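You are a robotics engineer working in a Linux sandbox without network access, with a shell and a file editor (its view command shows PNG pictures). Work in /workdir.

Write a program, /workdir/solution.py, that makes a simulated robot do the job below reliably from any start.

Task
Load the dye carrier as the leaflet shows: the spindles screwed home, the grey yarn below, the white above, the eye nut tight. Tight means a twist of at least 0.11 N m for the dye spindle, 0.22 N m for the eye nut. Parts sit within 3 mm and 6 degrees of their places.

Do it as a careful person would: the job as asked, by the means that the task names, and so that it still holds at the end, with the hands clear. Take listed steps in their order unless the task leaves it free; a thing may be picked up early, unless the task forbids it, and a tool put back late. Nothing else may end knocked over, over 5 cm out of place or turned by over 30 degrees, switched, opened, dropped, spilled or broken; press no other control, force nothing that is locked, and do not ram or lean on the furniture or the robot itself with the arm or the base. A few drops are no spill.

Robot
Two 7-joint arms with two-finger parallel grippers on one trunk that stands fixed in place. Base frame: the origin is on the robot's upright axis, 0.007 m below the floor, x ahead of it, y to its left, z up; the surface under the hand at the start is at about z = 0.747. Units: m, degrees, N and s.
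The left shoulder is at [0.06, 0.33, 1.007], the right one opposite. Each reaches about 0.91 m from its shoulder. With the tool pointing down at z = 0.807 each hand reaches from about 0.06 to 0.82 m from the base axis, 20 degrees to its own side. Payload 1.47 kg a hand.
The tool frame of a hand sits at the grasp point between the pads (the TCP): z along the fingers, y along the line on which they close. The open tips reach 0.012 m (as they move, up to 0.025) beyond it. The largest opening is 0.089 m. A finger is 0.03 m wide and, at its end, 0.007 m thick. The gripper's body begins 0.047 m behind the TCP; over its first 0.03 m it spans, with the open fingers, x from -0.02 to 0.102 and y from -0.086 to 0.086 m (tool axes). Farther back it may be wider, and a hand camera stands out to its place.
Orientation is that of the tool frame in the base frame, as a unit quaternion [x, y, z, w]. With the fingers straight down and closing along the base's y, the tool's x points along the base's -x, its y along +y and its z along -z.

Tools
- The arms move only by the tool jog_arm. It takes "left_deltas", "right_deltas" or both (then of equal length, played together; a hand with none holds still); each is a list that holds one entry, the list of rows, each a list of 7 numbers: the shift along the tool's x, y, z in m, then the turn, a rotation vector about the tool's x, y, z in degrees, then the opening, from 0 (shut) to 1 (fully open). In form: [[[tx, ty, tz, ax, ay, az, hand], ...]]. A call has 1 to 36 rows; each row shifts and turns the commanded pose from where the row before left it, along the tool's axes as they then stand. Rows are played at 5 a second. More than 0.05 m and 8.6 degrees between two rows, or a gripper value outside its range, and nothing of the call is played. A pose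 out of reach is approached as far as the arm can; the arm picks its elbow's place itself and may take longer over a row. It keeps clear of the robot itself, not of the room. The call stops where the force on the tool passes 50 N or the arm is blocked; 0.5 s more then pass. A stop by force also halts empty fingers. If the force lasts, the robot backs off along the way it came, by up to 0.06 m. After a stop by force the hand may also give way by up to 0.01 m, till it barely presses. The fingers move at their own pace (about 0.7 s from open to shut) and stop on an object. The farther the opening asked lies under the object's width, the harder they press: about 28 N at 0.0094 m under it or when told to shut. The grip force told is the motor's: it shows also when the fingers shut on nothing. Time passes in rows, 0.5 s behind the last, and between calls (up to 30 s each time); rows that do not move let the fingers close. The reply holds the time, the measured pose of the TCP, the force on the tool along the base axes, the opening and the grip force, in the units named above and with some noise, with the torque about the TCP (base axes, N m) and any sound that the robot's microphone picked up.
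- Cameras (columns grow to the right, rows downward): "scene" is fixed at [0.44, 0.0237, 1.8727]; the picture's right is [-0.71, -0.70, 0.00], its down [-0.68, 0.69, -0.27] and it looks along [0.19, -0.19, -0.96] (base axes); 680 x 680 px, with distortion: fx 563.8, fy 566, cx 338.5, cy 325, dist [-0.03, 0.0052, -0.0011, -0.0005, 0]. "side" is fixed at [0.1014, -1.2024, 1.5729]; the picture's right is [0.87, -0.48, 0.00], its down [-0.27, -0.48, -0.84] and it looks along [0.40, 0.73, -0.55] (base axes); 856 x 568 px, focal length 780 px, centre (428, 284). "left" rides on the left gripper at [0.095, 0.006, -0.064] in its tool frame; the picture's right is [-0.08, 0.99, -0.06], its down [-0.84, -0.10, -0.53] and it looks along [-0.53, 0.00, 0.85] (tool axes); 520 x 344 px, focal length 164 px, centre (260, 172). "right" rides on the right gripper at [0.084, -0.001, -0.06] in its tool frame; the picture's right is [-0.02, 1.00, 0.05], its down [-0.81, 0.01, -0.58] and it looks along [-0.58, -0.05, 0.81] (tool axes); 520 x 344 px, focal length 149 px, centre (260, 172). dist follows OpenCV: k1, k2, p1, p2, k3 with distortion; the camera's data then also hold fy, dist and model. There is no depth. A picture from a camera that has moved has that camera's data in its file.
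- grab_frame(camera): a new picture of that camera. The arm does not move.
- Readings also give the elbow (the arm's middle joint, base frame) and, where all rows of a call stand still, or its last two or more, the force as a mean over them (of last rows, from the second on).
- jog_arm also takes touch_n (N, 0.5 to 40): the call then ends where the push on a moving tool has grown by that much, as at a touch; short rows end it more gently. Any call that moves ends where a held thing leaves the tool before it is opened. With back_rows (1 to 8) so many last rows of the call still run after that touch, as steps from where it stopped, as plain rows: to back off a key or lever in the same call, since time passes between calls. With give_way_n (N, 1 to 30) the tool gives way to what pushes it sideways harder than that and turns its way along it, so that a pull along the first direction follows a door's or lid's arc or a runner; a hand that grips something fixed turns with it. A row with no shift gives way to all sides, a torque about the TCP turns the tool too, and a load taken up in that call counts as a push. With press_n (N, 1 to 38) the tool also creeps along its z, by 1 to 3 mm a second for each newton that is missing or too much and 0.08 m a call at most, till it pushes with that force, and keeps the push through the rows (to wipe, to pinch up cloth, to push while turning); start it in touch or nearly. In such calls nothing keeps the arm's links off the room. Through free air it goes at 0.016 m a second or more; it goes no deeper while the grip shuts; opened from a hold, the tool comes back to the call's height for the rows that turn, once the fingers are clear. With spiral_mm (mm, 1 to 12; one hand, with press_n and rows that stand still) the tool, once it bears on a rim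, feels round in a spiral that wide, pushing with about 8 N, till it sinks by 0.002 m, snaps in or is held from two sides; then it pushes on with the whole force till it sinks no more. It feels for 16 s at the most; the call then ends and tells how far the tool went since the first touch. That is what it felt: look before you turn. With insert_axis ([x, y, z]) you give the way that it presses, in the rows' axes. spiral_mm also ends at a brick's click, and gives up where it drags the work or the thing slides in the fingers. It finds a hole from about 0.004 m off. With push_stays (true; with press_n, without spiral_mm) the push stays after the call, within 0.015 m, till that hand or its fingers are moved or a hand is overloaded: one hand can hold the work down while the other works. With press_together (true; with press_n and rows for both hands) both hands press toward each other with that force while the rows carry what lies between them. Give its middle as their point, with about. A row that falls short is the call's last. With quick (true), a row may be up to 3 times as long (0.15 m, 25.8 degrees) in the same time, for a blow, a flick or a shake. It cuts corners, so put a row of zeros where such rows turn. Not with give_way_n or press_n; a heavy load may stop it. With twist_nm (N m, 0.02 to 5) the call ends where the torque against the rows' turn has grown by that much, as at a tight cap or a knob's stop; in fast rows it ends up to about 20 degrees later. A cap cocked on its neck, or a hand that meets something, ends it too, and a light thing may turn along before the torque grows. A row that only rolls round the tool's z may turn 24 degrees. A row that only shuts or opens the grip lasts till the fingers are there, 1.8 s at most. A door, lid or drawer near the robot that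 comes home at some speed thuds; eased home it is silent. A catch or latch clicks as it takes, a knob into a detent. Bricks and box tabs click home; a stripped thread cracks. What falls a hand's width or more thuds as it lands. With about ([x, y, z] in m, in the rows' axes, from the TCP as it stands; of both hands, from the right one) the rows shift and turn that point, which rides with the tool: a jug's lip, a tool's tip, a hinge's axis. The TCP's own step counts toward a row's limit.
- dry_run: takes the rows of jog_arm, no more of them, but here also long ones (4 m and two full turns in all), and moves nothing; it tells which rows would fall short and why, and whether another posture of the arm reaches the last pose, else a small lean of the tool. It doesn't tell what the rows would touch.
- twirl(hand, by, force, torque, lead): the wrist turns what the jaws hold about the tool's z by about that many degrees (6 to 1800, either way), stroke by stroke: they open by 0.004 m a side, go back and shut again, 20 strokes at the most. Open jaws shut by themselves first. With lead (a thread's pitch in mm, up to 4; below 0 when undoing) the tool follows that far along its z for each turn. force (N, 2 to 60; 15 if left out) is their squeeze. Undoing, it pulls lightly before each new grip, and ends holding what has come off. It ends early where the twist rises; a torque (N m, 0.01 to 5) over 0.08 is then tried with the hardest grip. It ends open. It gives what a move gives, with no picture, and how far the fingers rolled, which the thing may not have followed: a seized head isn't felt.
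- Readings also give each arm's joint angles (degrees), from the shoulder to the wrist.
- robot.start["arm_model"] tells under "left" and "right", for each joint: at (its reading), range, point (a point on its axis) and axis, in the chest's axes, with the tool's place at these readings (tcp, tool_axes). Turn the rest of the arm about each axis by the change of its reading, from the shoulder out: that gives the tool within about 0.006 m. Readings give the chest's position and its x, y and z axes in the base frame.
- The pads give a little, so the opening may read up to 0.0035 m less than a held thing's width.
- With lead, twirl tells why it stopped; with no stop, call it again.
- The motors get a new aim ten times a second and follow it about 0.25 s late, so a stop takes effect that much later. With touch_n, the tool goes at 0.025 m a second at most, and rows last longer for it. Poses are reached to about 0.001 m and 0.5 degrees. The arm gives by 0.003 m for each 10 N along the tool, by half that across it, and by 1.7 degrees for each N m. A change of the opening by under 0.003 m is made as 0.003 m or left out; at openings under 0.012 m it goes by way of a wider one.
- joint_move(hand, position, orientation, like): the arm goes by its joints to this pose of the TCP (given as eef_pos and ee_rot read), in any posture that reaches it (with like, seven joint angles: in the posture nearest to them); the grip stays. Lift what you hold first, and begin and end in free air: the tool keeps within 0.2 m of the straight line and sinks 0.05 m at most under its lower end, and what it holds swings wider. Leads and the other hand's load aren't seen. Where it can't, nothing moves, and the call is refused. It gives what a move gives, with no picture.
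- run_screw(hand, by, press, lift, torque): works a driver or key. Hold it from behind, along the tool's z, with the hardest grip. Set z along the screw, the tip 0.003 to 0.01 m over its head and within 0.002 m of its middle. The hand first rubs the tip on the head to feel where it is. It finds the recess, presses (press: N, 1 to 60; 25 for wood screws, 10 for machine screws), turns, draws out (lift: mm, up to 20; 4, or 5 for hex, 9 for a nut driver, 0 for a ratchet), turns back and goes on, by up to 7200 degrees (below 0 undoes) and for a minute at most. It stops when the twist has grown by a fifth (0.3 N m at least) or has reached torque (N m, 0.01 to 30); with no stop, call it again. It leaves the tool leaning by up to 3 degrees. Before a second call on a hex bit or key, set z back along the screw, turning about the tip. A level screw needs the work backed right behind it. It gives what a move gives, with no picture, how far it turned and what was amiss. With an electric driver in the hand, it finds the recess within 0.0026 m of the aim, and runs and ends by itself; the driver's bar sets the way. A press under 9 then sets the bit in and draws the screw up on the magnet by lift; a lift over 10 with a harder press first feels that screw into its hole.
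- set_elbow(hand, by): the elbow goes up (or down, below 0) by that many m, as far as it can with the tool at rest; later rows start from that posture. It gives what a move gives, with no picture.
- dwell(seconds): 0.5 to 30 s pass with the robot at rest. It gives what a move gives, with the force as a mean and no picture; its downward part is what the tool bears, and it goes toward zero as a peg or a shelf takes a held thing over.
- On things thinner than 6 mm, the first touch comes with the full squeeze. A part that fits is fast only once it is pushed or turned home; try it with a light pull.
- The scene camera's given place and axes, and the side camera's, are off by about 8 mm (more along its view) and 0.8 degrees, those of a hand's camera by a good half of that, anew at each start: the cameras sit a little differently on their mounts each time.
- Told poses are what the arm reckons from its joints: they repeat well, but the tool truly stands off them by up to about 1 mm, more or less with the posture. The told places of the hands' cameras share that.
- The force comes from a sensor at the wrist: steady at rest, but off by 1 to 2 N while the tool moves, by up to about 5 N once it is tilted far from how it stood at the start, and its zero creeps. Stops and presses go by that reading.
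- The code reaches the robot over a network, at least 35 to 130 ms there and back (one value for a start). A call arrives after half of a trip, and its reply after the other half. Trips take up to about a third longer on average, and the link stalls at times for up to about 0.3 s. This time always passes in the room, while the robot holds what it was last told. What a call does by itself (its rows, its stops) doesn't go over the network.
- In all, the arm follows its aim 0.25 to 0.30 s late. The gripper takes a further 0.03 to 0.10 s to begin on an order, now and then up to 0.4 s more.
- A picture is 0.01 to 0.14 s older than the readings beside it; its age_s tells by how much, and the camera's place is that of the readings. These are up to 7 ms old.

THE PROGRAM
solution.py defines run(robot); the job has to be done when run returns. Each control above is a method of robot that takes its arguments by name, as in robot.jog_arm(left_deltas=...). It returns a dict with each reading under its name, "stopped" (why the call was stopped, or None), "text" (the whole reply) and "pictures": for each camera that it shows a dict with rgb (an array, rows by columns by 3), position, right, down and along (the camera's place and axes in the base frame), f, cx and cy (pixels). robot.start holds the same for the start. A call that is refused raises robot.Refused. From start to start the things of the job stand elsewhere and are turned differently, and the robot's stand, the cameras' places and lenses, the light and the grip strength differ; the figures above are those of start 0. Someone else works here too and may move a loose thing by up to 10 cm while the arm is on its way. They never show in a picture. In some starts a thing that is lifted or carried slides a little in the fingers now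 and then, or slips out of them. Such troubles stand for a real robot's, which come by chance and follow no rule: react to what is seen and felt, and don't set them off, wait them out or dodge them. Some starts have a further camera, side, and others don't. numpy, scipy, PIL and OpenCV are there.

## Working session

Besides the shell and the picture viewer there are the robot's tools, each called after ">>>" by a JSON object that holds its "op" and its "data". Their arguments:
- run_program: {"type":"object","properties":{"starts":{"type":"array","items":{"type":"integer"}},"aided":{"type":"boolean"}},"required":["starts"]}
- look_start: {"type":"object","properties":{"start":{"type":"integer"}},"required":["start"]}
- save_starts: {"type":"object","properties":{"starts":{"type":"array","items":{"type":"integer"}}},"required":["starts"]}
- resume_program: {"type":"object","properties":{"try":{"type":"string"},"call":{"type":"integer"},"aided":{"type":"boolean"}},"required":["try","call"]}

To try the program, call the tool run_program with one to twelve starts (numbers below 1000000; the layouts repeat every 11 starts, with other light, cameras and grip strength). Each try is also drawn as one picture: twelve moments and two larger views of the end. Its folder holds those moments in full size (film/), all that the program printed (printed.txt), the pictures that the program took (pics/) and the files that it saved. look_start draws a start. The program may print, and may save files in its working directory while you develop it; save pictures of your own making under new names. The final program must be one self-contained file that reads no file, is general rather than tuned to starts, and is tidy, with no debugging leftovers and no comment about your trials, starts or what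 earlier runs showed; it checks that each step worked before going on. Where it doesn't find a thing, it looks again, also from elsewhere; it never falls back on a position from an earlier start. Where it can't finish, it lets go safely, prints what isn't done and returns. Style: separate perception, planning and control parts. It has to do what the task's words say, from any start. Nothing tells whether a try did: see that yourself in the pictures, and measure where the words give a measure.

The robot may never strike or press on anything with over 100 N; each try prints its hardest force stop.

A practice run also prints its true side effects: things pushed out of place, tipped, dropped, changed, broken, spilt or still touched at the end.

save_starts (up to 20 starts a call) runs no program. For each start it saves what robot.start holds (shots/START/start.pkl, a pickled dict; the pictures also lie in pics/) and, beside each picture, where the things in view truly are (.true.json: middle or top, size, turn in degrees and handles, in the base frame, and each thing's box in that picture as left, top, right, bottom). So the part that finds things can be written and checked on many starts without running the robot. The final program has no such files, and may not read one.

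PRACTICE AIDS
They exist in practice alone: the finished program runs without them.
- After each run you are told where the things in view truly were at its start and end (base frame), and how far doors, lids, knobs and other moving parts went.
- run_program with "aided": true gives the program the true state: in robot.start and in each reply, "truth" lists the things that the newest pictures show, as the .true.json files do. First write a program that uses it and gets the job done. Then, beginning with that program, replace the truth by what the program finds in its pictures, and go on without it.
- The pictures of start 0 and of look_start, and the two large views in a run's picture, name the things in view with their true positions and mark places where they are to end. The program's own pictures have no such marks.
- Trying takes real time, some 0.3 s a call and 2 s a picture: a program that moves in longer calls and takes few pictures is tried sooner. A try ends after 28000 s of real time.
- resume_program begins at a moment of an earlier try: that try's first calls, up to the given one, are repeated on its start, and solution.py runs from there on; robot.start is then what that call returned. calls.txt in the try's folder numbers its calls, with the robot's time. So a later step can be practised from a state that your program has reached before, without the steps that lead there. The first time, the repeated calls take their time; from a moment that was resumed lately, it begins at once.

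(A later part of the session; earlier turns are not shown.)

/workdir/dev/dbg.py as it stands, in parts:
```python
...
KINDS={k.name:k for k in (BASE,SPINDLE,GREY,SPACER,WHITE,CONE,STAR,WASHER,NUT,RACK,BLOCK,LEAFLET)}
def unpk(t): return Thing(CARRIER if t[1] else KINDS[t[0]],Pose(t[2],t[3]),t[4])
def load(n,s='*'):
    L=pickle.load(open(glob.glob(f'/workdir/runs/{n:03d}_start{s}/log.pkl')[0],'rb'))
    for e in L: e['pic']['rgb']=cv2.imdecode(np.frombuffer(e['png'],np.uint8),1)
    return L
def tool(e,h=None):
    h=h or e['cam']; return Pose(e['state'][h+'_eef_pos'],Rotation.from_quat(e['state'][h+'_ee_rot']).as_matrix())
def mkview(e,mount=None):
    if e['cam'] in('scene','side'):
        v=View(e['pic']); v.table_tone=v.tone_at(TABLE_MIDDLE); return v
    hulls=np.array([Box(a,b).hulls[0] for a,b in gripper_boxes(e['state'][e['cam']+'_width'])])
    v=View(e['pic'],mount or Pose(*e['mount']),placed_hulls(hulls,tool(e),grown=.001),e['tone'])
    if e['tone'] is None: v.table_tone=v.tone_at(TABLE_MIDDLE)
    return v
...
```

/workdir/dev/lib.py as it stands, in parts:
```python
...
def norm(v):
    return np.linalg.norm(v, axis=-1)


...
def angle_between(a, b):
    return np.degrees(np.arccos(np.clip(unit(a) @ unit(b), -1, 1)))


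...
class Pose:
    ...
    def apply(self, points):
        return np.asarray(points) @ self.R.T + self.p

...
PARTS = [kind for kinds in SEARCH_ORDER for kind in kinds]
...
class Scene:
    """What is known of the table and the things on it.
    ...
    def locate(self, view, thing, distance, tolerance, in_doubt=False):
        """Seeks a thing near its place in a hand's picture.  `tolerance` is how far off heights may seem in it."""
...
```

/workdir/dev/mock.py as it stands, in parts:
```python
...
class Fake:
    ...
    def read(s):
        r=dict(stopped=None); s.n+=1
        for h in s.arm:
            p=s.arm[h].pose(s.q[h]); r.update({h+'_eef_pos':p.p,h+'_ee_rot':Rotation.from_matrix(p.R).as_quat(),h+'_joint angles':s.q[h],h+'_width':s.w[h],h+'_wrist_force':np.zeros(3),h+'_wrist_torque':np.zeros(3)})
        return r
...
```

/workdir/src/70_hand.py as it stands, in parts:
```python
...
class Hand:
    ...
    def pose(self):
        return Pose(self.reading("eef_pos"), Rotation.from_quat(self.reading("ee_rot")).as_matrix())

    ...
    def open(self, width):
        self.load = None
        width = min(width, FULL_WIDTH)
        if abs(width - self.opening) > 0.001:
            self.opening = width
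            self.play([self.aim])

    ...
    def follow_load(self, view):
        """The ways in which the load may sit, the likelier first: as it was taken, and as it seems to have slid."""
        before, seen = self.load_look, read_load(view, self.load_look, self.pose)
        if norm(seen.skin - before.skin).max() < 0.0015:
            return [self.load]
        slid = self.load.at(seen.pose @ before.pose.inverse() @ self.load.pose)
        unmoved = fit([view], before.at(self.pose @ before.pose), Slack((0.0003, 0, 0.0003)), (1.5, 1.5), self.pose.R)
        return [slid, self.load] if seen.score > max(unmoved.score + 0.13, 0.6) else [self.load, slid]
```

```bash
cd /workdir && sed -i 's/unmoved.score + 0.13/unmoved.score + 0.2/' src/70_hand.py && ./build.sh && cat > dev/t_see.py <<'E'
exec(open('/workdir/dev/dbg.py').read())
import re
kind=KINDS[sys.argv[1]]; out=[]
for d in sorted(glob.glob('/workdir/runs/'+sys.argv[2]+'_*')):
    n,s=re.findall(r'(\d+)_start(\d+)',d)[0]; tr=open(d+'/trace.txt').read().split('\n')
    for i,e in enumerate(load(int(n),s)):
        if 'pick' in e['tag'] and not e['load']:
            S=Scene(); th=[unpk(t) for t in e['things']]; S.base=th[0]; S.loose=th[1:]; S.table=e['table']; T=tool(e)
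            t=min([t for t in th if t.kind in PARTS],key=lambda t:norm(t.middle-T.apply((0,0,.095))))
            if t.kind is not kind: continue
            v=mkview(e); b=S.locate(v,t,.02,.005,True)
            j=[k for k,l in enumerate(tr) if f' PIC {i} ' in l][0]; m=re.search(r'm=(\[.*?\]) yaw=(\S+) z=(\[.*?\])',tr[j+1])
            if b is None: out.append(f'[{n}/{s}/{i} none]'); continue
            dd=norm(b.middle-eval(m[1]))*1000; da=angle_between(b.pose.z,np.array(eval(m[3])))
            out.append(f'{b.score:.2f}'+(f' prop{b.propping:.0f}' if b.propping>1 else '')+(f' [{n}/{s}/{i} d{dd:.1f} a{da:.0f}]' if dd>1 or da>3 else ''))
print(sys.argv[1:],' | '.join(out))
E
python3 dev/t_see.py "star plate" '02[78]' & python3 dev/t_see.py "eye nut" '02[78]'; wait
```

```text
['star plate', '02[78]'] 0.94 | 0.85 | 0.99 | 0.89 | 0.95 | 0.86 | 0.87 | 0.82 prop9 [027/17/90 d3.7 a9] | 0.82 prop9 [027/17/96 d3.7 a9] | 0.96 | 0.83 | 0.88 | 0.89 | 0.95 | 0.87 | 0.96 | 0.84 | 0.85 | 0.85 | 0.83 | 0.87 | 0.82 | 0.91 | 0.85 | 0.95 | 0.85 | 0.87 | 0.85 | 0.84 | 0.90 | 0.90 | 0.97 | 0.92 | 0.86 | 0.96 | 0.91
['eye nut', '02[78]'] 0.77 | 0.55 | 0.54 | 0.77 | 0.74 | 0.54 [027/20/95 d2.5 a6] | 0.62 | 0.80 | 0.74 | 0.79 [028/22/90 d2.4 a6] | 0.75 | 0.77 | 0.73 | 0.62 | 0.74 | 0.83 | 0.70 | 0.63 | 0.73 | 0.75
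```

```bash
cd /workdir && ./mk 2 3 2>&1 | tail -5; ./go 'MAX_MISHAPS=14' && rm -rf /tmp/src_029 && cp -r src /tmp/src_029
```

```text
3 48s 607 w2 B(0.48,0.08) h20x4 TIGHTx2 sh:pack/fex2 sh:spac/fe
2 57s 627 w2 B(0.54,0.00) h26x2 sh:spin/fex2 h20 sh:pack/ma TIGHTx2 sh:pack/fe sh:spac/fe sh:plat/fe
```

>>> {"op": "run_program", "data": {"starts": [24,33,34,35,36,37,38,39,40,41,42,43], "aided": true}}

```text
start 24: the program ran to its end; ended at 1673 s after 933 calls; force stops 0; side effects: none; picture: runs/029_start24/film.png
truly, at the start (base frame, m): carrier base middle [0.668, -0.059, 0.829], turned 40.0 degrees; grey trial package middle [0.475, -0.112, 0.763], turned 152.0 degrees; white trial package middle [0.582, -0.36, 0.763], turned -121.0 degrees; package spacer middle [0.488, 0.248, 0.745], turned -176.0 degrees; sealing cone middle [0.7, -0.324, 0.747], turned 82.0 degrees; grey trial package middle [0.593, 0.431, 0.763], turned -102.0 degrees; white trial package middle [0.732, 0.309, 0.763], turned -5.0 degrees; package spacer middle [0.801, 0.171, 0.745], turned -179.0 degrees; sealing cone middle [0.477, -0.212, 0.747], turned -94.0 degrees; grey trial package middle [0.813, 0.384, 0.763], turned -158.0 degrees; white trial package middle [0.662, -0.236, 0.763], turned -19.0 degrees; package spacer middle [0.59, 0.256, 0.745], turned -55.0 degrees; sealing cone middle [0.698, -0.387, 0.747], turned -116.0 degrees; star plate middle [0.812, -0.4, 0.757], turned -92.0 degrees; thick washer middle [0.565, -0.194, 0.745], turned 108.0 degrees; dye spindle middle [0.846, -0.055, 0.753], turned -8.0 degrees
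truly, at the end (base frame, m): carrier base middle [0.549, -0.01, 0.829], turned 43.0 degrees; grey trial package middle [0.607, 0.003, 0.801], turned 118.0 degrees; white trial package middle [0.508, 0.036, 0.854], turned -129.0 degrees; package spacer middle [0.607, 0.004, 0.828], turned -132.0 degrees; sealing cone middle [0.53, -0.067, 0.883], turned 134.0 degrees; grey trial package middle [0.507, 0.034, 0.801], turned -8.0 degrees; white trial package middle [0.608, 0.004, 0.854], turned -32.0 degrees; package spacer middle [0.531, -0.067, 0.828], turned 116.0 degrees; sealing cone middle [0.608, 0.004, 0.883], turned -82.0 degrees; grey trial package middle [0.53, -0.068, 0.801], turned 117.0 degrees; white trial package middle [0.531, -0.067, 0.855], turned 3.0 degrees; package spacer middle [0.507, 0.035, 0.828], turned 58.0 degrees; sealing cone middle [0.508, 0.035, 0.883], turned -114.0 degrees; star plate middle [0.564, -0.006, 0.893], turned -78.0 degrees; thick washer middle [0.549, -0.009, 0.9], turned 115.0 degrees; dye spindle middle [0.507, 0.035, 0.83], turned 140.0 degrees
Trouble: the base isn't where it was.
Trouble: the base isn't where it was.
Trouble: the base isn't where it was.
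Trouble: the base isn't where it was.
Trouble: the eye nut slipped out of the right hand.
The carrier is loaded.

start 33: the program ran to its end; ended at 1670 s after 990 calls; force stops 0; side effects: dc washer on the floor; picture: runs/029_start33/film.png
truly, at the start (base frame, m): carrier base middle [0.716, -0.155, 0.836], turned 36.0 degrees; grey trial package middle [0.55, 0.154, 0.77], turned 141.0 degrees; white trial package middle [0.756, -0.358, 0.77], turned 83.0 degrees; package spacer middle [0.635, -0.406, 0.751], turned 79.0 degrees; sealing cone middle [0.476, -0.366, 0.753], turned -107.0 degrees; grey trial package middle [0.473, 0.287, 0.77], turned 71.0 degrees; white trial package middle [0.563, -0.471, 0.77], turned -132.0 degrees; package spacer middle [0.554, 0.27, 0.751], turned -117.0 degrees; sealing cone middle [0.842, 0.182, 0.753], turned 169.0 degrees; grey trial package middle [0.717, 0.186, 0.77], turned 60.0 degrees; white trial package middle [0.638, -0.574, 0.77], turned 92.0 degrees; package spacer middle [0.505, -0.211, 0.751], turned -65.0 degrees; sealing cone middle [0.867, -0.515, 0.753], turned -155.0 degrees; star plate middle [0.77, -0.483, 0.763], turned -75.0 degrees; thick washer middle [0.633, 0.3, 0.751], turned 169.0 degrees; dye spindle middle [0.814, 0.245, 0.759], turned 74.0 degrees
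truly, at the end (base frame, m): carrier base middle [0.485, -0.069, 0.836], turned 40.0 degrees; grey trial package middle [0.445, -0.022, 0.807], turned -101.0 degrees; white trial package middle [0.465, -0.127, 0.862], turned 113.0 degrees; package spacer middle [0.465, -0.127, 0.834], turned 10.0 degrees; sealing cone middle [0.545, -0.059, 0.891], turned -75.0 degrees; grey trial package middle [0.545, -0.059, 0.807], turned 98.0 degrees; white trial package middle [0.545, -0.059, 0.862], turned -63.0 degrees; package spacer middle [0.546, -0.058, 0.834], turned -103.0 degrees; sealing cone middle [0.447, -0.022, 0.891], turned 159.0 degrees; grey trial package middle [0.464, -0.127, 0.807], turned -10.0 degrees; white trial package middle [0.447, -0.022, 0.862], turned -151.0 degrees; sealing cone middle [0.464, -0.127, 0.891], turned -68.0 degrees; star plate middle [0.501, -0.067, 0.901], turned -80.0 degrees; thick washer middle [0.01, -2.724, 0.022], turned 85.0 degrees; dye spindle middle [0.446, -0.022, 0.837], turned -77.0 degrees; dye spindle middle [0.464, -0.127, 0.837], turned -42.0 degrees
Trouble: the thick washer slipped out of the left hand.
Trouble: no thick washer is to be seen.
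Trouble: no thick washer is to be seen.
Trouble: no thick washer is to be seen.
Trouble: no thick washer is to be seen.
Trouble: no thick washer is to be seen.
Not done: thick washer on, eye nut started, eye nut tight.

start 34: the program ran to its end; ended at 1684 s after 1012 calls; force stops 0; side effects: none; picture: runs/029_start34/film.png
truly, at the start (base frame, m): carrier base middle [0.679, 0.078, 0.832], turned -87.0 degrees; grey trial package middle [0.857, 0.155, 0.769], turned 122.0 degrees; white trial package middle [0.606, -0.154, 0.769], turned 158.0 degrees; package spacer middle [0.762, -0.087, 0.751], turned 91.0 degrees; sealing cone middle [0.564, -0.11, 0.753], turned 33.0 degrees; grey trial package middle [0.469, -0.014, 0.769], turned 55.0 degrees; white trial package middle [0.542, 0.464, 0.769], turned 20.0 degrees; package spacer middle [0.667, 0.449, 0.751], turned -115.0 degrees; sealing cone middle [0.507, 0.249, 0.753], turned -17.0 degrees; grey trial package middle [0.859, 0.005, 0.769], turned 30.0 degrees; white trial package middle [0.758, 0.445, 0.769], turned 83.0 degrees; package spacer middle [0.745, -0.369, 0.751], turned 69.0 degrees; sealing cone middle [0.608, -0.296, 0.753], turned 32.0 degrees; star plate middle [0.746, -0.316, 0.764], turned -111.0 degrees; thick washer middle [0.685, 0.562, 0.751], turned 177.0 degrees; dye spindle middle [0.636, 0.446, 0.763], turned 127.0 degrees
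truly, at the end (base frame, m): carrier base middle [0.447, 0.111, 0.832], turned -85.0 degrees; grey trial package middle [0.413, 0.158, 0.805], turned -128.0 degrees; white trial package middle [0.505, 0.115, 0.857], turned -179.0 degrees; package spacer middle [0.422, 0.058, 0.831], turned 116.0 degrees; sealing cone middle [0.422, 0.058, 0.884], turned 79.0 degrees; grey trial package middle [0.505, 0.115, 0.805], turned -2.0 degrees; white trial package middle [0.414, 0.158, 0.857], turned -15.0 degrees; package spacer middle [0.505, 0.116, 0.831], turned -119.0 degrees; sealing cone middle [0.506, 0.116, 0.884], turned -42.0 degrees; grey trial package middle [0.423, 0.058, 0.805], turned -159.0 degrees; white trial package middle [0.423, 0.057, 0.857], turned 108.0 degrees; package spacer middle [0.414, 0.158, 0.831], turned -116.0 degrees; sealing cone middle [0.414, 0.158, 0.884], turned 127.0 degrees; star plate middle [0.462, 0.112, 0.894], turned -85.0 degrees; thick washer middle [0.447, 0.111, 0.9], turned 172.0 degrees; dye spindle middle [0.423, 0.058, 0.833], turned -1.0 degrees
Trouble: the right hand shut to 32 mm, not on 45 mm.
The carrier is loaded.

start 35: the program ran to its end; ended at 1489 s after 878 calls; force stops 0; side effects: none; picture: runs/029_start35/film.png
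truly, at the start (base frame, m): carrier base middle [0.668, -0.059, 0.829], turned 40.0 degrees; grey trial package middle [0.475, -0.112, 0.763], turned 152.0 degrees; white trial package middle [0.582, -0.36, 0.763], turned -121.0 degrees; package spacer middle [0.488, 0.248, 0.745], turned -176.0 degrees; sealing cone middle [0.7, -0.324, 0.747], turned 82.0 degrees; grey trial package middle [0.593, 0.431, 0.763], turned -102.0 degrees; white trial package middle [0.732, 0.309, 0.763], turned -5.0 degrees; package spacer middle [0.801, 0.171, 0.745], turned -179.0 degrees; sealing cone middle [0.477, -0.212, 0.747], turned -94.0 degrees; grey trial package middle [0.813, 0.384, 0.763], turned -158.0 degrees; white trial package middle [0.662, -0.236, 0.763], turned -19.0 degrees; package spacer middle [0.59, 0.256, 0.745], turned -55.0 degrees; sealing cone middle [0.698, -0.387, 0.747], turned -116.0 degrees; star plate middle [0.812, -0.4, 0.757], turned -92.0 degrees; thick washer middle [0.565, -0.194, 0.745], turned 108.0 degrees; dye spindle middle [0.846, -0.055, 0.753], turned -8.0 degrees
truly, at the end (base frame, m): carrier base middle [0.566, -0.009, 0.829], turned 43.0 degrees; grey trial package middle [0.625, 0.005, 0.801], turned 136.0 degrees; white trial package middle [0.526, 0.035, 0.854], turned -128.0 degrees; package spacer middle [0.625, 0.005, 0.828], turned -122.0 degrees; sealing cone middle [0.549, -0.067, 0.883], turned 115.0 degrees; grey trial package middle [0.526, 0.035, 0.801], turned -7.0 degrees; white trial package middle [0.625, 0.005, 0.854], turned -12.0 degrees; package spacer middle [0.548, -0.068, 0.828], turned 121.0 degrees; sealing cone middle [0.625, 0.005, 0.883], turned -91.0 degrees; grey trial package middle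 [0.55, -0.067, 0.801], turned 116.0 degrees; white trial package middle [0.549, -0.067, 0.854], turned 14.0 degrees; package spacer middle [0.525, 0.035, 0.828], turned 59.0 degrees; sealing cone middle [0.525, 0.035, 0.883], turned -117.0 degrees; star plate middle [0.581, -0.005, 0.893], turned -77.0 degrees; thick washer middle [0.567, -0.009, 0.9], turned 101.0 degrees; dye spindle middle [0.549, -0.067, 0.83], turned 116.0 degrees
The carrier is loaded.

start 36: the program ran to its end; ended at 1438 s after 862 calls; force stops 0; side effects: none; picture: runs/029_start36/film.png
truly, at the start (base frame, m): carrier base middle [0.65, 0.069, 0.822], turned -84.0 degrees; grey trial package middle [0.796, 0.371, 0.757], turned 17.0 degrees; white trial package middle [0.67, -0.073, 0.757], turned -1.0 degrees; package spacer middle [0.541, 0.46, 0.74], turned -104.0 degrees; sealing cone middle [0.532, -0.136, 0.742], turned -12.0 degrees; grey trial package middle [0.742, -0.112, 0.757], turned 103.0 degrees; white trial package middle [0.782, 0.072, 0.757], turned -146.0 degrees; package spacer middle [0.546, -0.054, 0.74], turned -77.0 degrees; sealing cone middle [0.615, -0.341, 0.742], turned -57.0 degrees; grey trial package middle [0.427, 0.221, 0.757], turned 167.0 degrees; white trial package middle [0.503, 0.277, 0.757], turned 145.0 degrees; package spacer middle [0.779, 0.161, 0.74], turned -62.0 degrees; sealing cone middle [0.642, -0.453, 0.742], turned -26.0 degrees; star plate middle [0.753, -0.323, 0.752], turned -83.0 degrees; thick washer middle [0.596, 0.325, 0.739], turned 109.0 degrees; dye spindle middle [0.584, 0.464, 0.747], turned -166.0 degrees
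truly, at the end (base frame, m): carrier base middle [0.489, 0.075, 0.822], turned -82.0 degrees; grey trial package middle [0.465, 0.02, 0.794], turned -70.0 degrees; white trial package middle [0.452, 0.121, 0.846], turned 68.0 degrees; package spacer middle [0.547, 0.083, 0.82], turned -108.0 degrees; sealing cone middle [0.547, 0.083, 0.875], turned 15.0 degrees; grey trial package middle [0.452, 0.122, 0.794], turned 179.0 degrees; white trial package middle [0.466, 0.021, 0.846], turned 152.0 degrees; package spacer middle [0.452, 0.122, 0.82], turned 54.0 degrees; sealing cone middle [0.453, 0.121, 0.875], turned 43.0 degrees; grey trial package middle [0.547, 0.083, 0.794], turned 166.0 degrees; white trial package middle [0.547, 0.083, 0.846], turned 152.0 degrees; package spacer middle [0.466, 0.02, 0.82], turned -128.0 degrees; sealing cone middle [0.466, 0.021, 0.875], turned 12.0 degrees; star plate middle [0.503, 0.077, 0.884], turned -83.0 degrees; thick washer middle [0.489, 0.075, 0.89], turned 53.0 degrees; dye spindle middle [0.452, 0.122, 0.823], turned 40.0 degrees
Trouble: the right hand shut to 37 mm, not on 51 mm.
Trouble: the white package slipped out of the left hand.
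The carrier is loaded.

start 37: the program ran to its end; ended at 1514 s after 911 calls; force stops 0; side effects: none; picture: runs/029_start37/film.png
truly, at the start (base frame, m): carrier base middle [0.511, -0.063, 0.834], turned -97.0 degrees; grey trial package middle [0.724, 0.553, 0.77], turned -179.0 degrees; white trial package middle [0.35, -0.134, 0.77], turned -162.0 degrees; package spacer middle [0.521, -0.246, 0.753], turned 72.0 degrees; sealing cone middle [0.736, 0.429, 0.755], turned 51.0 degrees; grey trial package middle [0.356, -0.335, 0.77], turned 34.0 degrees; white trial package middle [0.557, 0.352, 0.77], turned -71.0 degrees; package spacer middle [0.542, 0.517, 0.753], turned 59.0 degrees; sealing cone middle [0.608, -0.218, 0.755], turned 108.0 degrees; grey trial package middle [0.728, 0.308, 0.77], turned 70.0 degrees; white trial package middle [0.723, -0.043, 0.77], turned 58.0 degrees; package spacer middle [0.721, -0.182, 0.753], turned -165.0 degrees; sealing cone middle [0.817, 0.068, 0.755], turned 18.0 degrees; star plate middle [0.714, -0.341, 0.765], turned -91.0 degrees; thick washer middle [0.887, 0.245, 0.752], turned 103.0 degrees; dye spindle middle [0.565, 0.118, 0.76], turned -77.0 degrees
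truly, at the end (base frame, m): carrier base middle [0.511, -0.063, 0.834], turned -97.0 degrees; grey trial package middle [0.57, -0.071, 0.807], turned 135.0 degrees; white trial package middle [0.489, -0.009, 0.859], turned -108.0 degrees; package spacer middle [0.476, -0.11, 0.833], turned -34.0 degrees; sealing cone middle [0.476, -0.11, 0.887], turned -45.0 degrees; grey trial package middle [0.489, -0.009, 0.807], turned 118.0 degrees; white trial package middle [0.476, -0.109, 0.859], turned -159.0 degrees; package spacer middle [0.488, -0.008, 0.833], turned 130.0 degrees; sealing cone middle [0.489, -0.009, 0.887], turned 172.0 degrees; grey trial package middle [0.476, -0.109, 0.807], turned -25.0 degrees; white trial package middle [0.57, -0.07, 0.859], turned 23.0 degrees; package spacer middle [0.569, -0.07, 0.833], turned -151.0 degrees; sealing cone middle [0.569, -0.07, 0.887], turned -8.0 degrees; star plate middle [0.526, -0.065, 0.896], turned -97.0 degrees; thick washer middle [0.512, -0.064, 0.902], turned 103.0 degrees; dye spindle middle [0.57, -0.07, 0.835], turned 111.0 degrees
Trouble: the left hand shut to 15 mm, not on 29 mm.
The carrier is loaded.

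start 38: the program ran to its end; ended at 1855 s after 1052 calls; force stops 0; side effects: none; picture: runs/029_start38/film.png
truly, at the start (base frame, m): carrier base middle [0.643, 0.049, 0.831], turned -97.0 degrees; grey trial package middle [0.702, -0.172, 0.762], turned 40.0 degrees; white trial package middle [0.482, 0.293, 0.762], turned 132.0 degrees; package spacer middle [0.788, 0.098, 0.743], turned -161.0 degrees; sealing cone middle [0.822, -0.207, 0.745], turned 24.0 degrees; grey trial package middle [0.465, -0.051, 0.762], turned 122.0 degrees; white trial package middle [0.479, 0.157, 0.762], turned -78.0 degrees; package spacer middle [0.561, 0.303, 0.743], turned 68.0 degrees; sealing cone middle [0.526, -0.282, 0.745], turned -100.0 degrees; grey trial package middle [0.612, 0.367, 0.762], turned 158.0 degrees; white trial package middle [0.808, 0.218, 0.762], turned 121.0 degrees; package spacer middle [0.905, 0.336, 0.743], turned 123.0 degrees; sealing cone middle [0.734, 0.388, 0.745], turned 83.0 degrees; star plate middle [0.782, -0.352, 0.755], turned -94.0 degrees; thick washer middle [0.707, -0.258, 0.743], turned 158.0 degrees; dye spindle middle [0.69, 0.461, 0.751], turned -15.0 degrees
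truly, at the end (base frame, m): carrier base middle [0.57, 0.008, 0.831], turned -100.0 degrees; grey trial package middle [0.528, -0.04, 0.801], turned -92.0 degrees; white trial package middle [0.548, 0.067, 0.857], turned 102.0 degrees; package spacer middle [0.631, -0.004, 0.829], turned -129.0 degrees; sealing cone middle [0.632, -0.004, 0.887], turned 43.0 degrees; grey trial package middle [0.548, 0.067, 0.801], turned -180.0 degrees; white trial package middle [0.529, -0.04, 0.857], turned -48.0 degrees; package spacer middle [0.549, 0.068, 0.829], turned 138.0 degrees; sealing cone middle [0.528, -0.04, 0.887], turned -22.0 degrees; grey trial package middle [0.633, -0.003, 0.801], turned 176.0 degrees; white trial package middle [0.631, -0.004, 0.857], turned 151.0 degrees; package spacer middle [0.529, -0.04, 0.829], turned -22.0 degrees; sealing cone middle [0.548, 0.067, 0.887], turned 22.0 degrees; star plate middle [0.585, 0.004, 0.898], turned -101.0 degrees; thick washer middle [0.569, 0.008, 0.905], turned -152.0 degrees; dye spindle middle [0.632, -0.003, 0.832], turned -74.0 degrees
Trouble: the grey package slipped out of the right hand.
Trouble: the left hand fell short of its aim.
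Trouble: the package spacer slipped out of the left hand.
Trouble: the sealing cone doesn't go on.
The carrier is loaded.

start 39: the program ran to its end; ended at 1432 s after 870 calls; force stops 0; side effects: none; picture: runs/029_start39/film.png
truly, at the start (base frame, m): carrier base middle [0.698, 0.161, 0.833], turned -173.0 degrees; grey trial package middle [0.734, -0.012, 0.764], turned 27.0 degrees; white trial package middle [0.535, 0.368, 0.764], turned -171.0 degrees; package spacer middle [0.495, 0.549, 0.745], turned 158.0 degrees; sealing cone middle [0.757, 0.471, 0.747], turned -71.0 degrees; grey trial package middle [0.594, -0.133, 0.764], turned 139.0 degrees; white trial package middle [0.452, -0.003, 0.764], turned 62.0 degrees; package spacer middle [0.824, 0.556, 0.745], turned -26.0 degrees; sealing cone middle [0.468, -0.289, 0.747], turned 135.0 degrees; grey trial package middle [0.305, 0.434, 0.764], turned -99.0 degrees; white trial package middle [0.416, 0.407, 0.764], turned 16.0 degrees; package spacer middle [0.606, -0.027, 0.745], turned 110.0 degrees; sealing cone middle [0.532, -0.11, 0.747], turned -105.0 degrees; star plate middle [0.738, -0.296, 0.757], turned -76.0 degrees; thick washer middle [0.67, -0.233, 0.745], turned 161.0 degrees; dye spindle middle [0.496, 0.171, 0.753], turned -168.0 degrees
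truly, at the end (base frame, m): carrier base middle [0.483, 0.073, 0.833], turned 176.0 degrees; grey trial package middle [0.478, 0.01, 0.803], turned -66.0 degrees; white trial package middle [0.431, 0.109, 0.859], turned -175.0 degrees; package spacer middle [0.431, 0.109, 0.831], turned -123.0 degrees; sealing cone middle [0.479, 0.01, 0.889], turned -174.0 degrees; grey trial package middle [0.431, 0.109, 0.803], turned -129.0 degrees; white trial package middle [0.479, 0.01, 0.859], turned 66.0 degrees; package spacer middle [0.478, 0.011, 0.831], turned -134.0 degrees; sealing cone middle [0.54, 0.1, 0.889], turned 171.0 degrees; grey trial package middle [0.54, 0.1, 0.803], turned -84.0 degrees; white trial package middle [0.54, 0.1, 0.859], turned 22.0 degrees; package spacer middle [0.541, 0.102, 0.831], turned 104.0 degrees; sealing cone middle [0.43, 0.109, 0.889], turned -119.0 degrees; star plate middle [0.497, 0.081, 0.9], turned -65.0 degrees; thick washer middle [0.483, 0.074, 0.906], turned 166.0 degrees; dye spindle middle [0.541, 0.101, 0.834], turned -6.0 degrees
The carrier is loaded.

start 40: the program ran to its end; ended at 1602 s after 980 calls; force stops 0; side effects: none; picture: runs/029_start40/film.png
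truly, at the start (base frame, m): carrier base middle [0.688, -0.105, 0.833], turned 65.0 degrees; grey trial package middle [0.799, -0.259, 0.769], turned 128.0 degrees; white trial package middle [0.471, 0.011, 0.769], turned -33.0 degrees; package spacer middle [0.703, -0.393, 0.751], turned 26.0 degrees; sealing cone middle [0.623, 0.273, 0.753], turned 116.0 degrees; grey trial package middle [0.786, 0.057, 0.769], turned -165.0 degrees; white trial package middle [0.574, -0.291, 0.769], turned 179.0 degrees; package spacer middle [0.44, -0.212, 0.751], turned 175.0 degrees; sealing cone middle [0.687, -0.54, 0.753], turned 141.0 degrees; grey trial package middle [0.586, -0.505, 0.769], turned 81.0 degrees; white trial package middle [0.514, 0.137, 0.769], turned -128.0 degrees; package spacer middle [0.757, 0.202, 0.751], turned -105.0 degrees; sealing cone middle [0.486, 0.321, 0.753], turned 146.0 degrees; star plate middle [0.763, -0.461, 0.763], turned -88.0 degrees; thick washer middle [0.542, -0.431, 0.75], turned 110.0 degrees; dye spindle middle [0.541, -0.122, 0.759], turned 162.0 degrees
truly, at the end (base frame, m): carrier base middle [0.487, -0.075, 0.833], turned 59.0 degrees; grey trial package middle [0.436, -0.045, 0.806], turned -113.0 degrees; white trial package middle [0.436, -0.045, 0.858], turned -69.0 degrees; package spacer middle [0.486, -0.135, 0.832], turned -38.0 degrees; sealing cone middle [0.436, -0.044, 0.887], turned 116.0 degrees; grey trial package middle [0.486, -0.134, 0.806], turned 162.0 degrees; white trial package middle [0.539, -0.045, 0.858], turned -171.0 degrees; package spacer middle [0.436, -0.045, 0.832], turned -75.0 degrees; sealing cone middle [0.487, -0.135, 0.887], turned -147.0 degrees; grey trial package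 middle [0.539, -0.046, 0.806], turned 102.0 degrees; white trial package middle [0.487, -0.134, 0.858], turned 172.0 degrees; package spacer middle [0.539, -0.046, 0.832], turned -104.0 degrees; sealing cone middle [0.539, -0.046, 0.887], turned 136.0 degrees; star plate middle [0.501, -0.068, 0.897], turned -61.0 degrees; thick washer middle [0.488, -0.075, 0.903], turned 118.0 degrees; dye spindle middle [0.539, -0.046, 0.835], turned -143.0 degrees
Trouble: the right hand shut to 32 mm, not on 46 mm.
The carrier is loaded.

start 41: the program ran to its end; ended at 1556 s after 919 calls; force stops 0; side effects: none; picture: runs/029_start41/film.png
truly, at the start (base frame, m): carrier base middle [0.746, -0.149, 0.829], turned 71.0 degrees; grey trial package middle [0.72, 0.11, 0.758], turned 21.0 degrees; white trial package middle [0.505, 0.253, 0.758], turned -178.0 degrees; package spacer middle [0.622, -0.542, 0.739], turned -11.0 degrees; sealing cone middle [0.715, -0.313, 0.741], turned 105.0 degrees; grey trial package middle [0.52, -0.118, 0.758], turned -110.0 degrees; white trial package middle [0.448, -0.066, 0.758], turned -58.0 degrees; package spacer middle [0.722, 0.202, 0.739], turned 25.0 degrees; sealing cone middle [0.47, 0.148, 0.741], turned -61.0 degrees; grey trial package middle [0.566, -0.468, 0.758], turned 67.0 degrees; white trial package middle [0.622, -0.363, 0.758], turned 77.0 degrees; package spacer middle [0.557, -0.217, 0.739], turned -118.0 degrees; sealing cone middle [0.602, 0.089, 0.741], turned 86.0 degrees; star plate middle [0.803, -0.557, 0.751], turned -87.0 degrees; thick washer middle [0.714, -0.393, 0.738], turned -141.0 degrees; dye spindle middle [0.83, 0.171, 0.747], turned 177.0 degrees
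truly, at the end (base frame, m): carrier base middle [0.444, -0.132, 0.829], turned 74.0 degrees; grey trial package middle [0.459, -0.195, 0.798], turned -3.0 degrees; white trial package middle [0.459, -0.194, 0.856], turned 136.0 degrees; package spacer middle [0.46, -0.195, 0.827], turned -33.0 degrees; sealing cone middle [0.46, -0.195, 0.887], turned 79.0 degrees; grey trial package middle [0.491, -0.087, 0.798], turned -120.0 degrees; white trial package middle [0.382, -0.114, 0.856], turned -41.0 degrees; package spacer middle [0.491, -0.086, 0.827], turned 52.0 degrees; sealing cone middle [0.491, -0.086, 0.887], turned -37.0 degrees; grey trial package middle [0.382, -0.114, 0.798], turned -150.0 degrees; white trial package middle [0.491, -0.086, 0.856], turned 82.0 degrees; package spacer middle [0.382, -0.113, 0.827], turned -7.0 degrees; sealing cone middle [0.382, -0.113, 0.887], turned 79.0 degrees; star plate middle [0.456, -0.12, 0.898], turned -46.0 degrees; thick washer middle [0.444, -0.132, 0.905], turned -110.0 degrees; dye spindle middle [0.46, -0.195, 0.83], turned -38.0 degrees
Trouble: the star plate slipped out of the right hand.
The carrier is loaded.

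start 42: the program ran to its end; ended at 1452 s after 863 calls; force stops 0; side effects: none; picture: runs/029_start42/film.png
truly, at the start (base frame, m): carrier base middle [0.637, -0.085, 0.816], turned -75.0 degrees; grey trial package middle [0.805, 0.264, 0.752], turned -21.0 degrees; white trial package middle [0.697, -0.233, 0.752], turned -94.0 degrees; package spacer middle [0.447, 0.105, 0.735], turned -43.0 degrees; sealing cone middle [0.892, -0.372, 0.737], turned 112.0 degrees; grey trial package middle [0.465, -0.095, 0.752], turned -25.0 degrees; white trial package middle [0.526, -0.483, 0.752], turned -120.0 degrees; package spacer middle [0.78, -0.35, 0.735], turned 153.0 degrees; sealing cone middle [0.719, 0.173, 0.737], turned 49.0 degrees; grey trial package middle [0.398, 0.014, 0.752], turned -35.0 degrees; white trial package middle [0.493, -0.019, 0.752], turned 35.0 degrees; package spacer middle [0.595, -0.296, 0.735], turned 173.0 degrees; sealing cone middle [0.626, 0.366, 0.737], turned 84.0 degrees; star plate middle [0.739, -0.509, 0.747], turned -99.0 degrees; thick washer middle [0.8, -0.265, 0.734], turned 62.0 degrees; dye spindle middle [0.5, 0.386, 0.742], turned -176.0 degrees
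truly, at the end (base frame, m): carrier base middle [0.483, -0.09, 0.816], turned -72.0 degrees; grey trial package middle [0.471, -0.147, 0.788], turned -84.0 degrees; white trial package middle [0.471, -0.147, 0.84], turned -37.0 degrees; package spacer middle [0.54, -0.073, 0.814], turned -12.0 degrees; sealing cone middle [0.471, -0.147, 0.868], turned 169.0 degrees; grey trial package middle [0.539, -0.072, 0.788], turned -25.0 degrees; white trial package middle [0.44, -0.05, 0.84], turned -113.0 degrees; package spacer middle [0.47, -0.147, 0.814], turned 82.0 degrees; sealing cone middle [0.44, -0.051, 0.868], turned 17.0 degrees; grey trial package middle [0.44, -0.05, 0.788], turned -27.0 degrees; white trial package middle [0.539, -0.072, 0.84], turned -5.0 degrees; package spacer middle [0.44, -0.05, 0.814], turned -81.0 degrees; sealing cone middle [0.539, -0.072, 0.868], turned 82.0 degrees; star plate middle [0.497, -0.086, 0.878], turned -72.0 degrees; thick washer middle [0.483, -0.09, 0.884], turned 120.0 degrees; dye spindle middle [0.539, -0.072, 0.817], turned -90.0 degrees
The carrier is loaded.

start 43: the program ran to its end; ended at 1656 s after 965 calls; force stops 0; side effects: none; picture: runs/029_start43/film.png
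truly, at the start (base frame, m): carrier base middle [0.741, -0.17, 0.828], turned -84.0 degrees; grey trial package middle [0.503, -0.425, 0.765], turned -167.0 degrees; white trial package middle [0.704, -0.305, 0.765], turned -124.0 degrees; package spacer middle [0.508, 0.172, 0.748], turned -96.0 degrees; sealing cone middle [0.403, -0.499, 0.75], turned 23.0 degrees; grey trial package middle [0.627, 0.176, 0.765], turned -79.0 degrees; white trial package middle [0.414, -0.134, 0.765], turned -19.0 degrees; package spacer middle [0.908, -0.343, 0.748], turned -101.0 degrees; sealing cone middle [0.51, -0.211, 0.75], turned -39.0 degrees; grey trial package middle [0.789, 0.035, 0.765], turned -81.0 degrees; white trial package middle [0.475, 0.075, 0.765], turned -103.0 degrees; package spacer middle [0.754, 0.168, 0.748], turned -21.0 degrees; sealing cone middle [0.395, 0.227, 0.75], turned -83.0 degrees; star plate middle [0.789, -0.441, 0.76], turned -91.0 degrees; thick washer middle [0.566, -0.074, 0.747], turned 36.0 degrees; dye spindle middle [0.868, 0.316, 0.755], turned -123.0 degrees
truly, at the end (base frame, m): carrier base middle [0.503, -0.071, 0.828], turned -81.0 degrees; grey trial package middle [0.56, -0.062, 0.801], turned -159.0 degrees; white trial package middle [0.466, -0.025, 0.853], turned -135.0 degrees; package spacer middle [0.561, -0.062, 0.827], turned -94.0 degrees; sealing cone middle [0.481, -0.126, 0.881], turned 81.0 degrees; grey trial package middle [0.466, -0.026, 0.801], turned 40.0 degrees; white trial package middle [0.56, -0.062, 0.853], turned -16.0 degrees; package spacer middle [0.482, -0.126, 0.827], turned 175.0 degrees; sealing cone middle [0.466, -0.025, 0.881], turned -10.0 degrees; grey trial package middle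 [0.481, -0.126, 0.801], turned -132.0 degrees; white trial package middle [0.482, -0.125, 0.853], turned -164.0 degrees; package spacer middle [0.466, -0.026, 0.827], turned 159.0 degrees; sealing cone middle [0.56, -0.062, 0.881], turned -24.0 degrees; star plate middle [0.518, -0.069, 0.89], turned -82.0 degrees; thick washer middle [0.503, -0.071, 0.896], turned 41.0 degrees; dye spindle middle [0.56, -0.062, 0.83], turned 165.0 degrees
Trouble: the right hand shut to 37 mm, not on 51 mm.
The carrier is loaded.
```

```bash
cd /workdir && for s in 33 24 36 38 41; do echo "== $s"; grep -B4 "^MISHAP.*slipped" runs/029_start$s/trace.txt | cut -c1-170 | sed 's/ T [-0-9. ]* w / w /'; done
```

```text
== 33
795 1301.2 l fetch/pick/move 0.6329 0.299 0.847 F 0.1 0.2 0.2 w 0.0289 q7 3.3 
796 1302.7 l travel/swing/joint_move 0.5963 0.1021 0.8623 F -0.3 1.0 0.5 w 0.0289 q7 -16.2 
797 1303.8 l travel/swing/joint_move 0.5968 0.1022 0.9856 F -0.5 0.1 -0.3 w 0.0289 q7 -16.2 
798 1305.3 l travel/swing/joint_move 0.4842 -0.0688 0.9859 F -0.3 0.1 0.3 w 0.0152 q7 -35.9  heard: thud stopped (left hand): the held thing left the 
MISHAP the thick washer slipped out of the left hand
== 24
806 1437.8 r pick/descend/move 0.4892 -0.3668 0.8264 F -0.3 0.2 -0.2 w 0.0473 q7 168.0 
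807 1440.7 r pick/descend/feel 0.4811 -0.3673 0.7742 F -0.2 0.5 -0.5 w 0.0473 q7 168.1 
808 1441.9 r pick/grip/shuts_on 0.4811 -0.3672 0.7743 F -0.4 0.5 -0.1 w 0.0293 q7 168.1 
809 1443.6 r fetch/pick/move 0.4926 -0.3657 0.8486 F -0.4 0.4 -0.5 w 0.0151 q7 167.8  stopped in row 5 (right hand): the held thing left the tool; the 
MISHAP the eye nut slipped out of the right hand
== 36
600 1036.3 l shift/pick/move 0.7723 0.0768 0.8575 F -0.1 0.0 0.8 w 0.0512 q7 -0.4 
601 1040.4 l travel/swing/joint_move 0.729 0.3142 0.8723 F -0.5 -0.4 0.1 w 0.0512 q7 -0.4 
602 1041.6 l travel/swing/joint_move 0.6781 0.3821 0.8574 F -0.6 -0.3 0.1 w 0.0512 q7 -1.2 
603 1042.5 l shift/lay_down/move 0.6782 0.3821 0.837 F -0.1 0.0 0.2 w 0.0375 q7 -1.3  stopped in row 1 (left hand): the held thing left the tool; the co
MISHAP the white package slipped out of the left hand
== 38
412 815.8 r pick/grip/shuts_on 0.6203 -0.345 0.79 F -0.6 0.1 0.6 w 0.0552 q7 -1.9 
413 PIC 35 right pick/note_load/look
   LOAD grey package d [-2.0, 0.0, 0.6] rot -1.0 sc=0.78 TRUE [0.2, 0.0, 0.3]
414 817.7 r fetch/pick/move 0.6203 -0.3444 0.8642 F -1.1 -0.1 0.3 w 0.0407 q7 -1.7  stopped in row 5 (right hand): the held thing left the tool; the comm
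MISHAP the grey package slipped out of the right hand
--
516 PIC 53 left pick/note_load/look
   LOAD package spacer d [-2.2, -0.0, 1.2] rot -2.3 sc=0.78 TRUE [0.6, 0.7, 0.4]
517 1005.6 l fetch/pick/move 0.6812 0.4817 0.8375 F 1.1 -1.3 -0.1 w 0.0487 q7 -4.1 
518 1007.9 l travel/swing/joint_move 0.6552 0.142 0.939 F -1.9 -8.3 4.7 w 0.0349 q7 -38.5 dq=25 heard: thud stopped (left hand): the held thing left th
MISHAP the package spacer slipped out of the left hand
== 41
727 1234.0 r pick/descend/move 0.7656 -0.5273 0.8296 F -0.1 0.5 -1.9 w 0.0453 q7 46.3 
728 1236.8 r pick/descend/feel 0.7696 -0.5323 0.7795 F 0.2 0.4 -0.6 w 0.0453 q7 46.3 
729 1238.8 r pick/grip/shuts_on 0.7693 -0.5324 0.7786 F -0.5 0.9 0.5 w 0.0189 q7 46.3 
730 1240.4 r shift/pick/move 0.765 -0.525 0.8522 F 0.1 0.6 -1.0 w 0.0 q7 46.0  stopped in row 5 (right hand): the held thing left the tool; the comman
MISHAP the star plate slipped out of the right hand
```

```bash
cd /workdir && cat src/50_arm.py
```

```text
# ======================================================================================================================
# Planning: the arms and the room that they need
# ======================================================================================================================

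FULL_WIDTH = 0.0888
PAD_HALF = 0.015
PALM = 0.047
WRIST = 0.247
LIMIT_MARGIN = np.array([5, 5, 5, 5, 5, 5, 6])
JOINT_EASE = np.array([1, 1, 0.25, 1, 0.7, 1, 1])
LIMB_RADII = (0.065, 0.06, 0.048)
FAR = 0.05


def finger_tip(width):
    """How far beyond the TCP the fingers end; they swing forward as they close."""
    return np.sqrt(0.055 ** 2 - (width / 2 - 0.0089) ** 2) - 0.030


def gripper_boxes(width):
    """The low and high corners of the boxes that hold the fingers and the body, in the tool's frame."""
    tip, side = finger_tip(width), width / 2
    finger = np.array([[(-PAD_HALF, side, tip - 0.018), (PAD_HALF, side + 0.0075, tip)],
                       [(-0.016, side, tip - 0.045), (0.016, side + 0.016, tip - 0.018)],
                       [(-0.019, side, tip - 0.062), (0.019, side + 0.032, tip - 0.045)],
                       [(-0.022, side, -0.095), (0.022, 0.058 + 0.37 * width, tip - 0.062)]])
    body = np.array([[(-0.024, -0.055, -0.065), (0.024, 0.055, -PALM)],
                     [(-0.030, -0.058, -0.085), (0.030, 0.058, -0.065)],
                     [(-0.041, -0.058, -0.160), (0.041, 0.058, -0.085)],
                     [(-0.058, -0.022, -0.130), (0.0, 0.022, -0.082)]])
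    return np.concatenate([finger, np.sort(finger * (1, -1, 1), axis=1), body])


def box_distances(boxes, points):
    """The distance of each point from the nearest box; below zero inside."""
    out = np.abs(points[:, None] - boxes.mean(1)) - (boxes[:, 1] - boxes[:, 0]) / 2
    return (norm(np.maximum(out, 0)) + np.minimum(out.max(2), 0)).min(1)


def lowest(boxes, pose):
    """The height of the boxes' lowest corner."""
    return pose.p[2] + (boxes * pose.R[2]).min(1).sum(1).min()


def segment_distances(points, a, b):
    share = np.clip((points - a) @ (b - a) / max((b - a) @ (b - a), 1e-12), 0, 1)
    return norm(points - a - share[:, None] * (b - a))


def tube(a, b, radius):
    """Points on a round limb between two points."""
    ball = radius * unit([way for way in product((-1, 0, 1), repeat=3) if any(way)])
    return np.vstack([a + along * unit(b - a) + ball for along in spaced(0, norm(b - a), 0.03)])


class Arm:
    """The kinematics and the bulk of one arm.  Postures are seven joint angles."""

    def __init__(self, side, start):
        model = start["arm_model"][side]
        chest = Pose(start["chest position"], np.transpose(start["chest axes"]))
        x, _, z = np.array(model["tool_axes"])
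        self.rest = np.array(model["at"])
        self.low, self.high = np.transpose(model["range"]) + np.array([LIMIT_MARGIN, -LIMIT_MARGIN])
        self.points, self.axes = chest.apply(model["point"]), unit(np.array(model["axis"]) @ chest.R.T)
        self.tool = chest @ Pose(model["tcp"], axes(z, x))
        self.shoulder = self.points[0]
        self.outward = np.sign(self.shoulder[1])
        self.roll_sign = np.sign(self.axes[6] @ self.tool.z)
        picture = start["pictures"][side]
        camera = self.tool.local(np.array(picture["position"]) - 0.018 * np.array(picture["along"]))
        self.camera_boxes = np.array([[camera - 0.025, camera + 0.025],
                                      [(0.03, -0.018, -0.145), (camera[0], 0.018, camera[2] - 0.008)]])

    def chain(self, posture):
        """A point on each joint's axis, the axes, and the tool's pose."""
        R, p, points, turns = np.eye(3), np.zeros(3), [], []
        for point, axis, angle in zip(self.points, self.axes, posture - self.rest):
            points.append(R @ point + p)
            turns.append(R @ axis)
            R = R @ rotation(axis * angle)
            p = points[-1] - R @ point
        return np.array(points), np.array(turns), Pose(p, R) @ self.tool

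    def pose(self, posture):
        return self.chain(posture)[2]

    def may_reach(self, pose):
        """A quick test that rules out poses that are surely too far."""
        return norm(pose.p - WRIST * pose.z - self.shoulder) < 0.725

    def solve(self, pose, posture):
        """The posture near this one that reaches the pose, or None."""
        if not self.may_reach(pose):
            return None
        for _ in range(30):
            points, turns, tool = self.chain(posture)
            miss = np.concatenate([pose.p - tool.p, 0.3 * np.radians(rotation_vector(pose.R @ tool.R.T))])
            if norm(miss) < 2e-4:
                return posture
            slopes = np.vstack([np.cross(turns, tool.p - points).T, 0.3 * turns.T]) * JOINT_EASE
            damping = (2e-5 + 0.05 * miss @ miss) * np.eye(6)
            step = np.degrees(JOINT_EASE * (slopes.T @ np.linalg.solve(slopes @ slopes.T + damping, miss)))
            posture = np.clip(posture + step * min(1, 25 / np.abs(step).max()), self.low, self.high)
        return None

    def posture(self, pose):
        """A posture with the elbow up that reaches the pose, or None."""
        wrist = pose.p - 0.2 * pose.z - self.shoulder
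        for forearm in (0, 70, -70) if pose.z[2] > -0.9 else (0,):
            seed = np.array([bearing(wrist) * self.axes[0][2], 25, 0, 95, forearm, 60, 0.0])
            tool = self.pose(seed)
            seed[6] = self.roll_sign * bearing(pose.x @ swing(tool.z, pose.z) @ tool.R)
            posture = self.solve(pose, seed)
            if posture is not None:
                return posture
        return None

    def follow(self, posture, poses):
        """The postures on straight lines through these poses, or None where the arm can't follow them smoothly."""
        postures = [posture]
        for before, after in zip([self.pose(posture), *poses], poses):
            distance, angle = before.gap(after)
            for share in spaced(0, 1, 1 / max(distance / 0.025, angle / 15, 1))[1:]:
                posture = self.solve(before.toward(after, share), postures[-1])
                if posture is None or np.abs(posture - postures[-1]).max() > 30:
                    return None
                postures.append(posture)
        return postures

    def at_height(self, posture, height):
        """A posture like this one with the tool at another height, drawn toward the shoulder where need be."""
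        pose = self.pose(posture).at_height(height)
        inward = unit(level(self.shoulder - pose.p))
        for pull in spaced(0, 0.2, 0.04):
            postures = self.follow(posture, [pose.shifted(pull * inward)])
            if postures is not None and postures[-1][3] > 35:
                return postures[-1]
        return posture

    def keeps_near_line(self, first, last):
        """Whether the tool neither strays nor sags much when the joints go evenly from one posture to another."""
        a, middle, b = (self.pose(posture).p for posture in (first, (first + last) / 2, last))
        return segment_distances(middle[None], a, b)[0] < 0.15 and middle[2] > min(a[2], b[2]) - 0.035

    def roll_room(self, posture):
        """How far the tool can roll backward (below zero) and forward from a posture."""
        return np.sort(self.roll_sign * (np.array([self.low[6], self.high[6]]) - posture[6]))

    def boxes(self, width):
        return np.concatenate([gripper_boxes(width), self.camera_boxes])

    def skin(self, width):
        return np.vstack([Box(low, high, step=0.015).skin for low, high in self.boxes(width)])

    def joints(self, posture):
        """The elbow, the two joints of the wrist and the root of the gripper."""
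        points, _, tool = self.chain(posture)
        return np.array([points[3], points[4], tool.p - WRIST * tool.z, tool.p - 0.18 * tool.z])

    def limbs(self, posture):
        """Points on the arm from the shoulder to the wrist."""
        joints = [self.shoulder, *self.joints(posture)]
        return np.vstack(list(map(tube, joints, joints[1:], (max(LIMB_RADII), *LIMB_RADII))))

    def hand_clearance(self, pose, width, cloud):
        """How far the gripper is from the nearest point, up to FAR."""
        boxes, points = self.boxes(width), pose.local(cloud)
        near = np.all((points > boxes.min((0, 1)) - FAR) & (points < boxes.max((0, 1)) + FAR), axis=1)
        return box_distances(boxes, points[near]).min(initial=FAR)

    def limb_clearance(self, posture, cloud, table):
        """How far the forearm and the wrist are from the nearest point and the table, up to FAR."""
        joints = self.joints(posture)
        cloud = cloud[cloud[:, 2] > joints[:, 2].min() - max(LIMB_RADII) - FAR]
        return min(min(segment_distances(cloud, a, b).min(initial=1), a[2] - table, b[2] - table, FAR + radius) - radius
                   for a, b, radius in zip(joints, joints[1:], LIMB_RADII))
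```

```bash
cd /workdir && grep -n "MISHAP\|CHECKPOINT.*step\|BASE False" runs/029_start24/trace.txt | grep -B2 -A1 "MISHAP the base" | cut -c1-200; echo; grep -B7 "^MISHAP.*fell short" runs/029_start38/trace.txt | cut -c1-200| sed 's/ T [-0-9. ]* w / w /'; grep -n "MISHAP\|CHECKPOINT.*step" runs/029_start38/trace.txt | grep -B1 -A1 "doesn't go"
```

```text
414:CHECKPOINT 373 step 10 tighten_spindle 
419:   BASE False carrier base m=[0.5488, -0.008, 0.8292] yaw=12.5 z=[0.0, 0.0, 1.0] s=0.9809 sc=0.84 moved [0.0, 0.0, 0.0]
420:MISHAP the base isn't where it was
432:   BASE False carrier base m=[0.5488, -0.008, 0.8292] yaw=12.5 z=[0.0, 0.0, 1.0] s=0.9809 sc=0.84 moved [0.0, 0.0, 0.0]
433:MISHAP the base isn't where it was
445:   BASE False carrier base m=[0.5488, -0.008, 0.8292] yaw=12.5 z=[0.0, 0.0, 1.0] s=0.9809 sc=0.84 moved [0.0, 0.0, 0.0]
446:MISHAP the base isn't where it was
458:   BASE False carrier base m=[0.5488, -0.008, 0.8292] yaw=12.5 z=[0.0, 0.0, 1.0] s=0.9809 sc=0.84 moved [0.0, 0.0, 0.0]
459:MISHAP the base isn't where it was
484:CHECKPOINT 425 step 11 stack grey package

480 933.9 l pick/look_from/open 0.5484 0.0666 0.972 F 0.8 -0.6 0.1 w 0.0888 q7 109.1 
481 938.3 l travel/swing/joint_move 0.8691 0.3592 0.9186 F 0.6 -0.7 1.0 w 0.0888 q7 -66.2 
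482 940.2 l travel/swing/joint_move 0.8692 0.3588 0.8319 F 0.6 -0.9 1.0 w 0.0888 q7 -75.4 
483 PIC 49 left pick/look_from/look
   SEE True package spacer m=[0.9035, 0.3375, 0.7434] yaw=0.0 z=[0.0, 0.0, 1.0] s=1.0230 sc=1.00 moved [-4.3, 0.7, 0.0] err [-1.5, 1.5, 0.4]
484 941.6 l pick/descend/move 0.8766 0.3547 0.8163 F 1.0 -0.7 1.9 w 0.0668 q7 -75.0 
485 943.5 l pick/descend/move 0.8733 0.3529 0.8058 F 0.4 -1.0 1.1 w 0.0668 q7 -76.0 
MISHAP the left hand fell short of its aim
834:CHECKPOINT 703 step 21 stack sealing cone
936:MISHAP the sealing cone doesn't go on
993:CHECKPOINT 848 step 22 stack sealing cone
```

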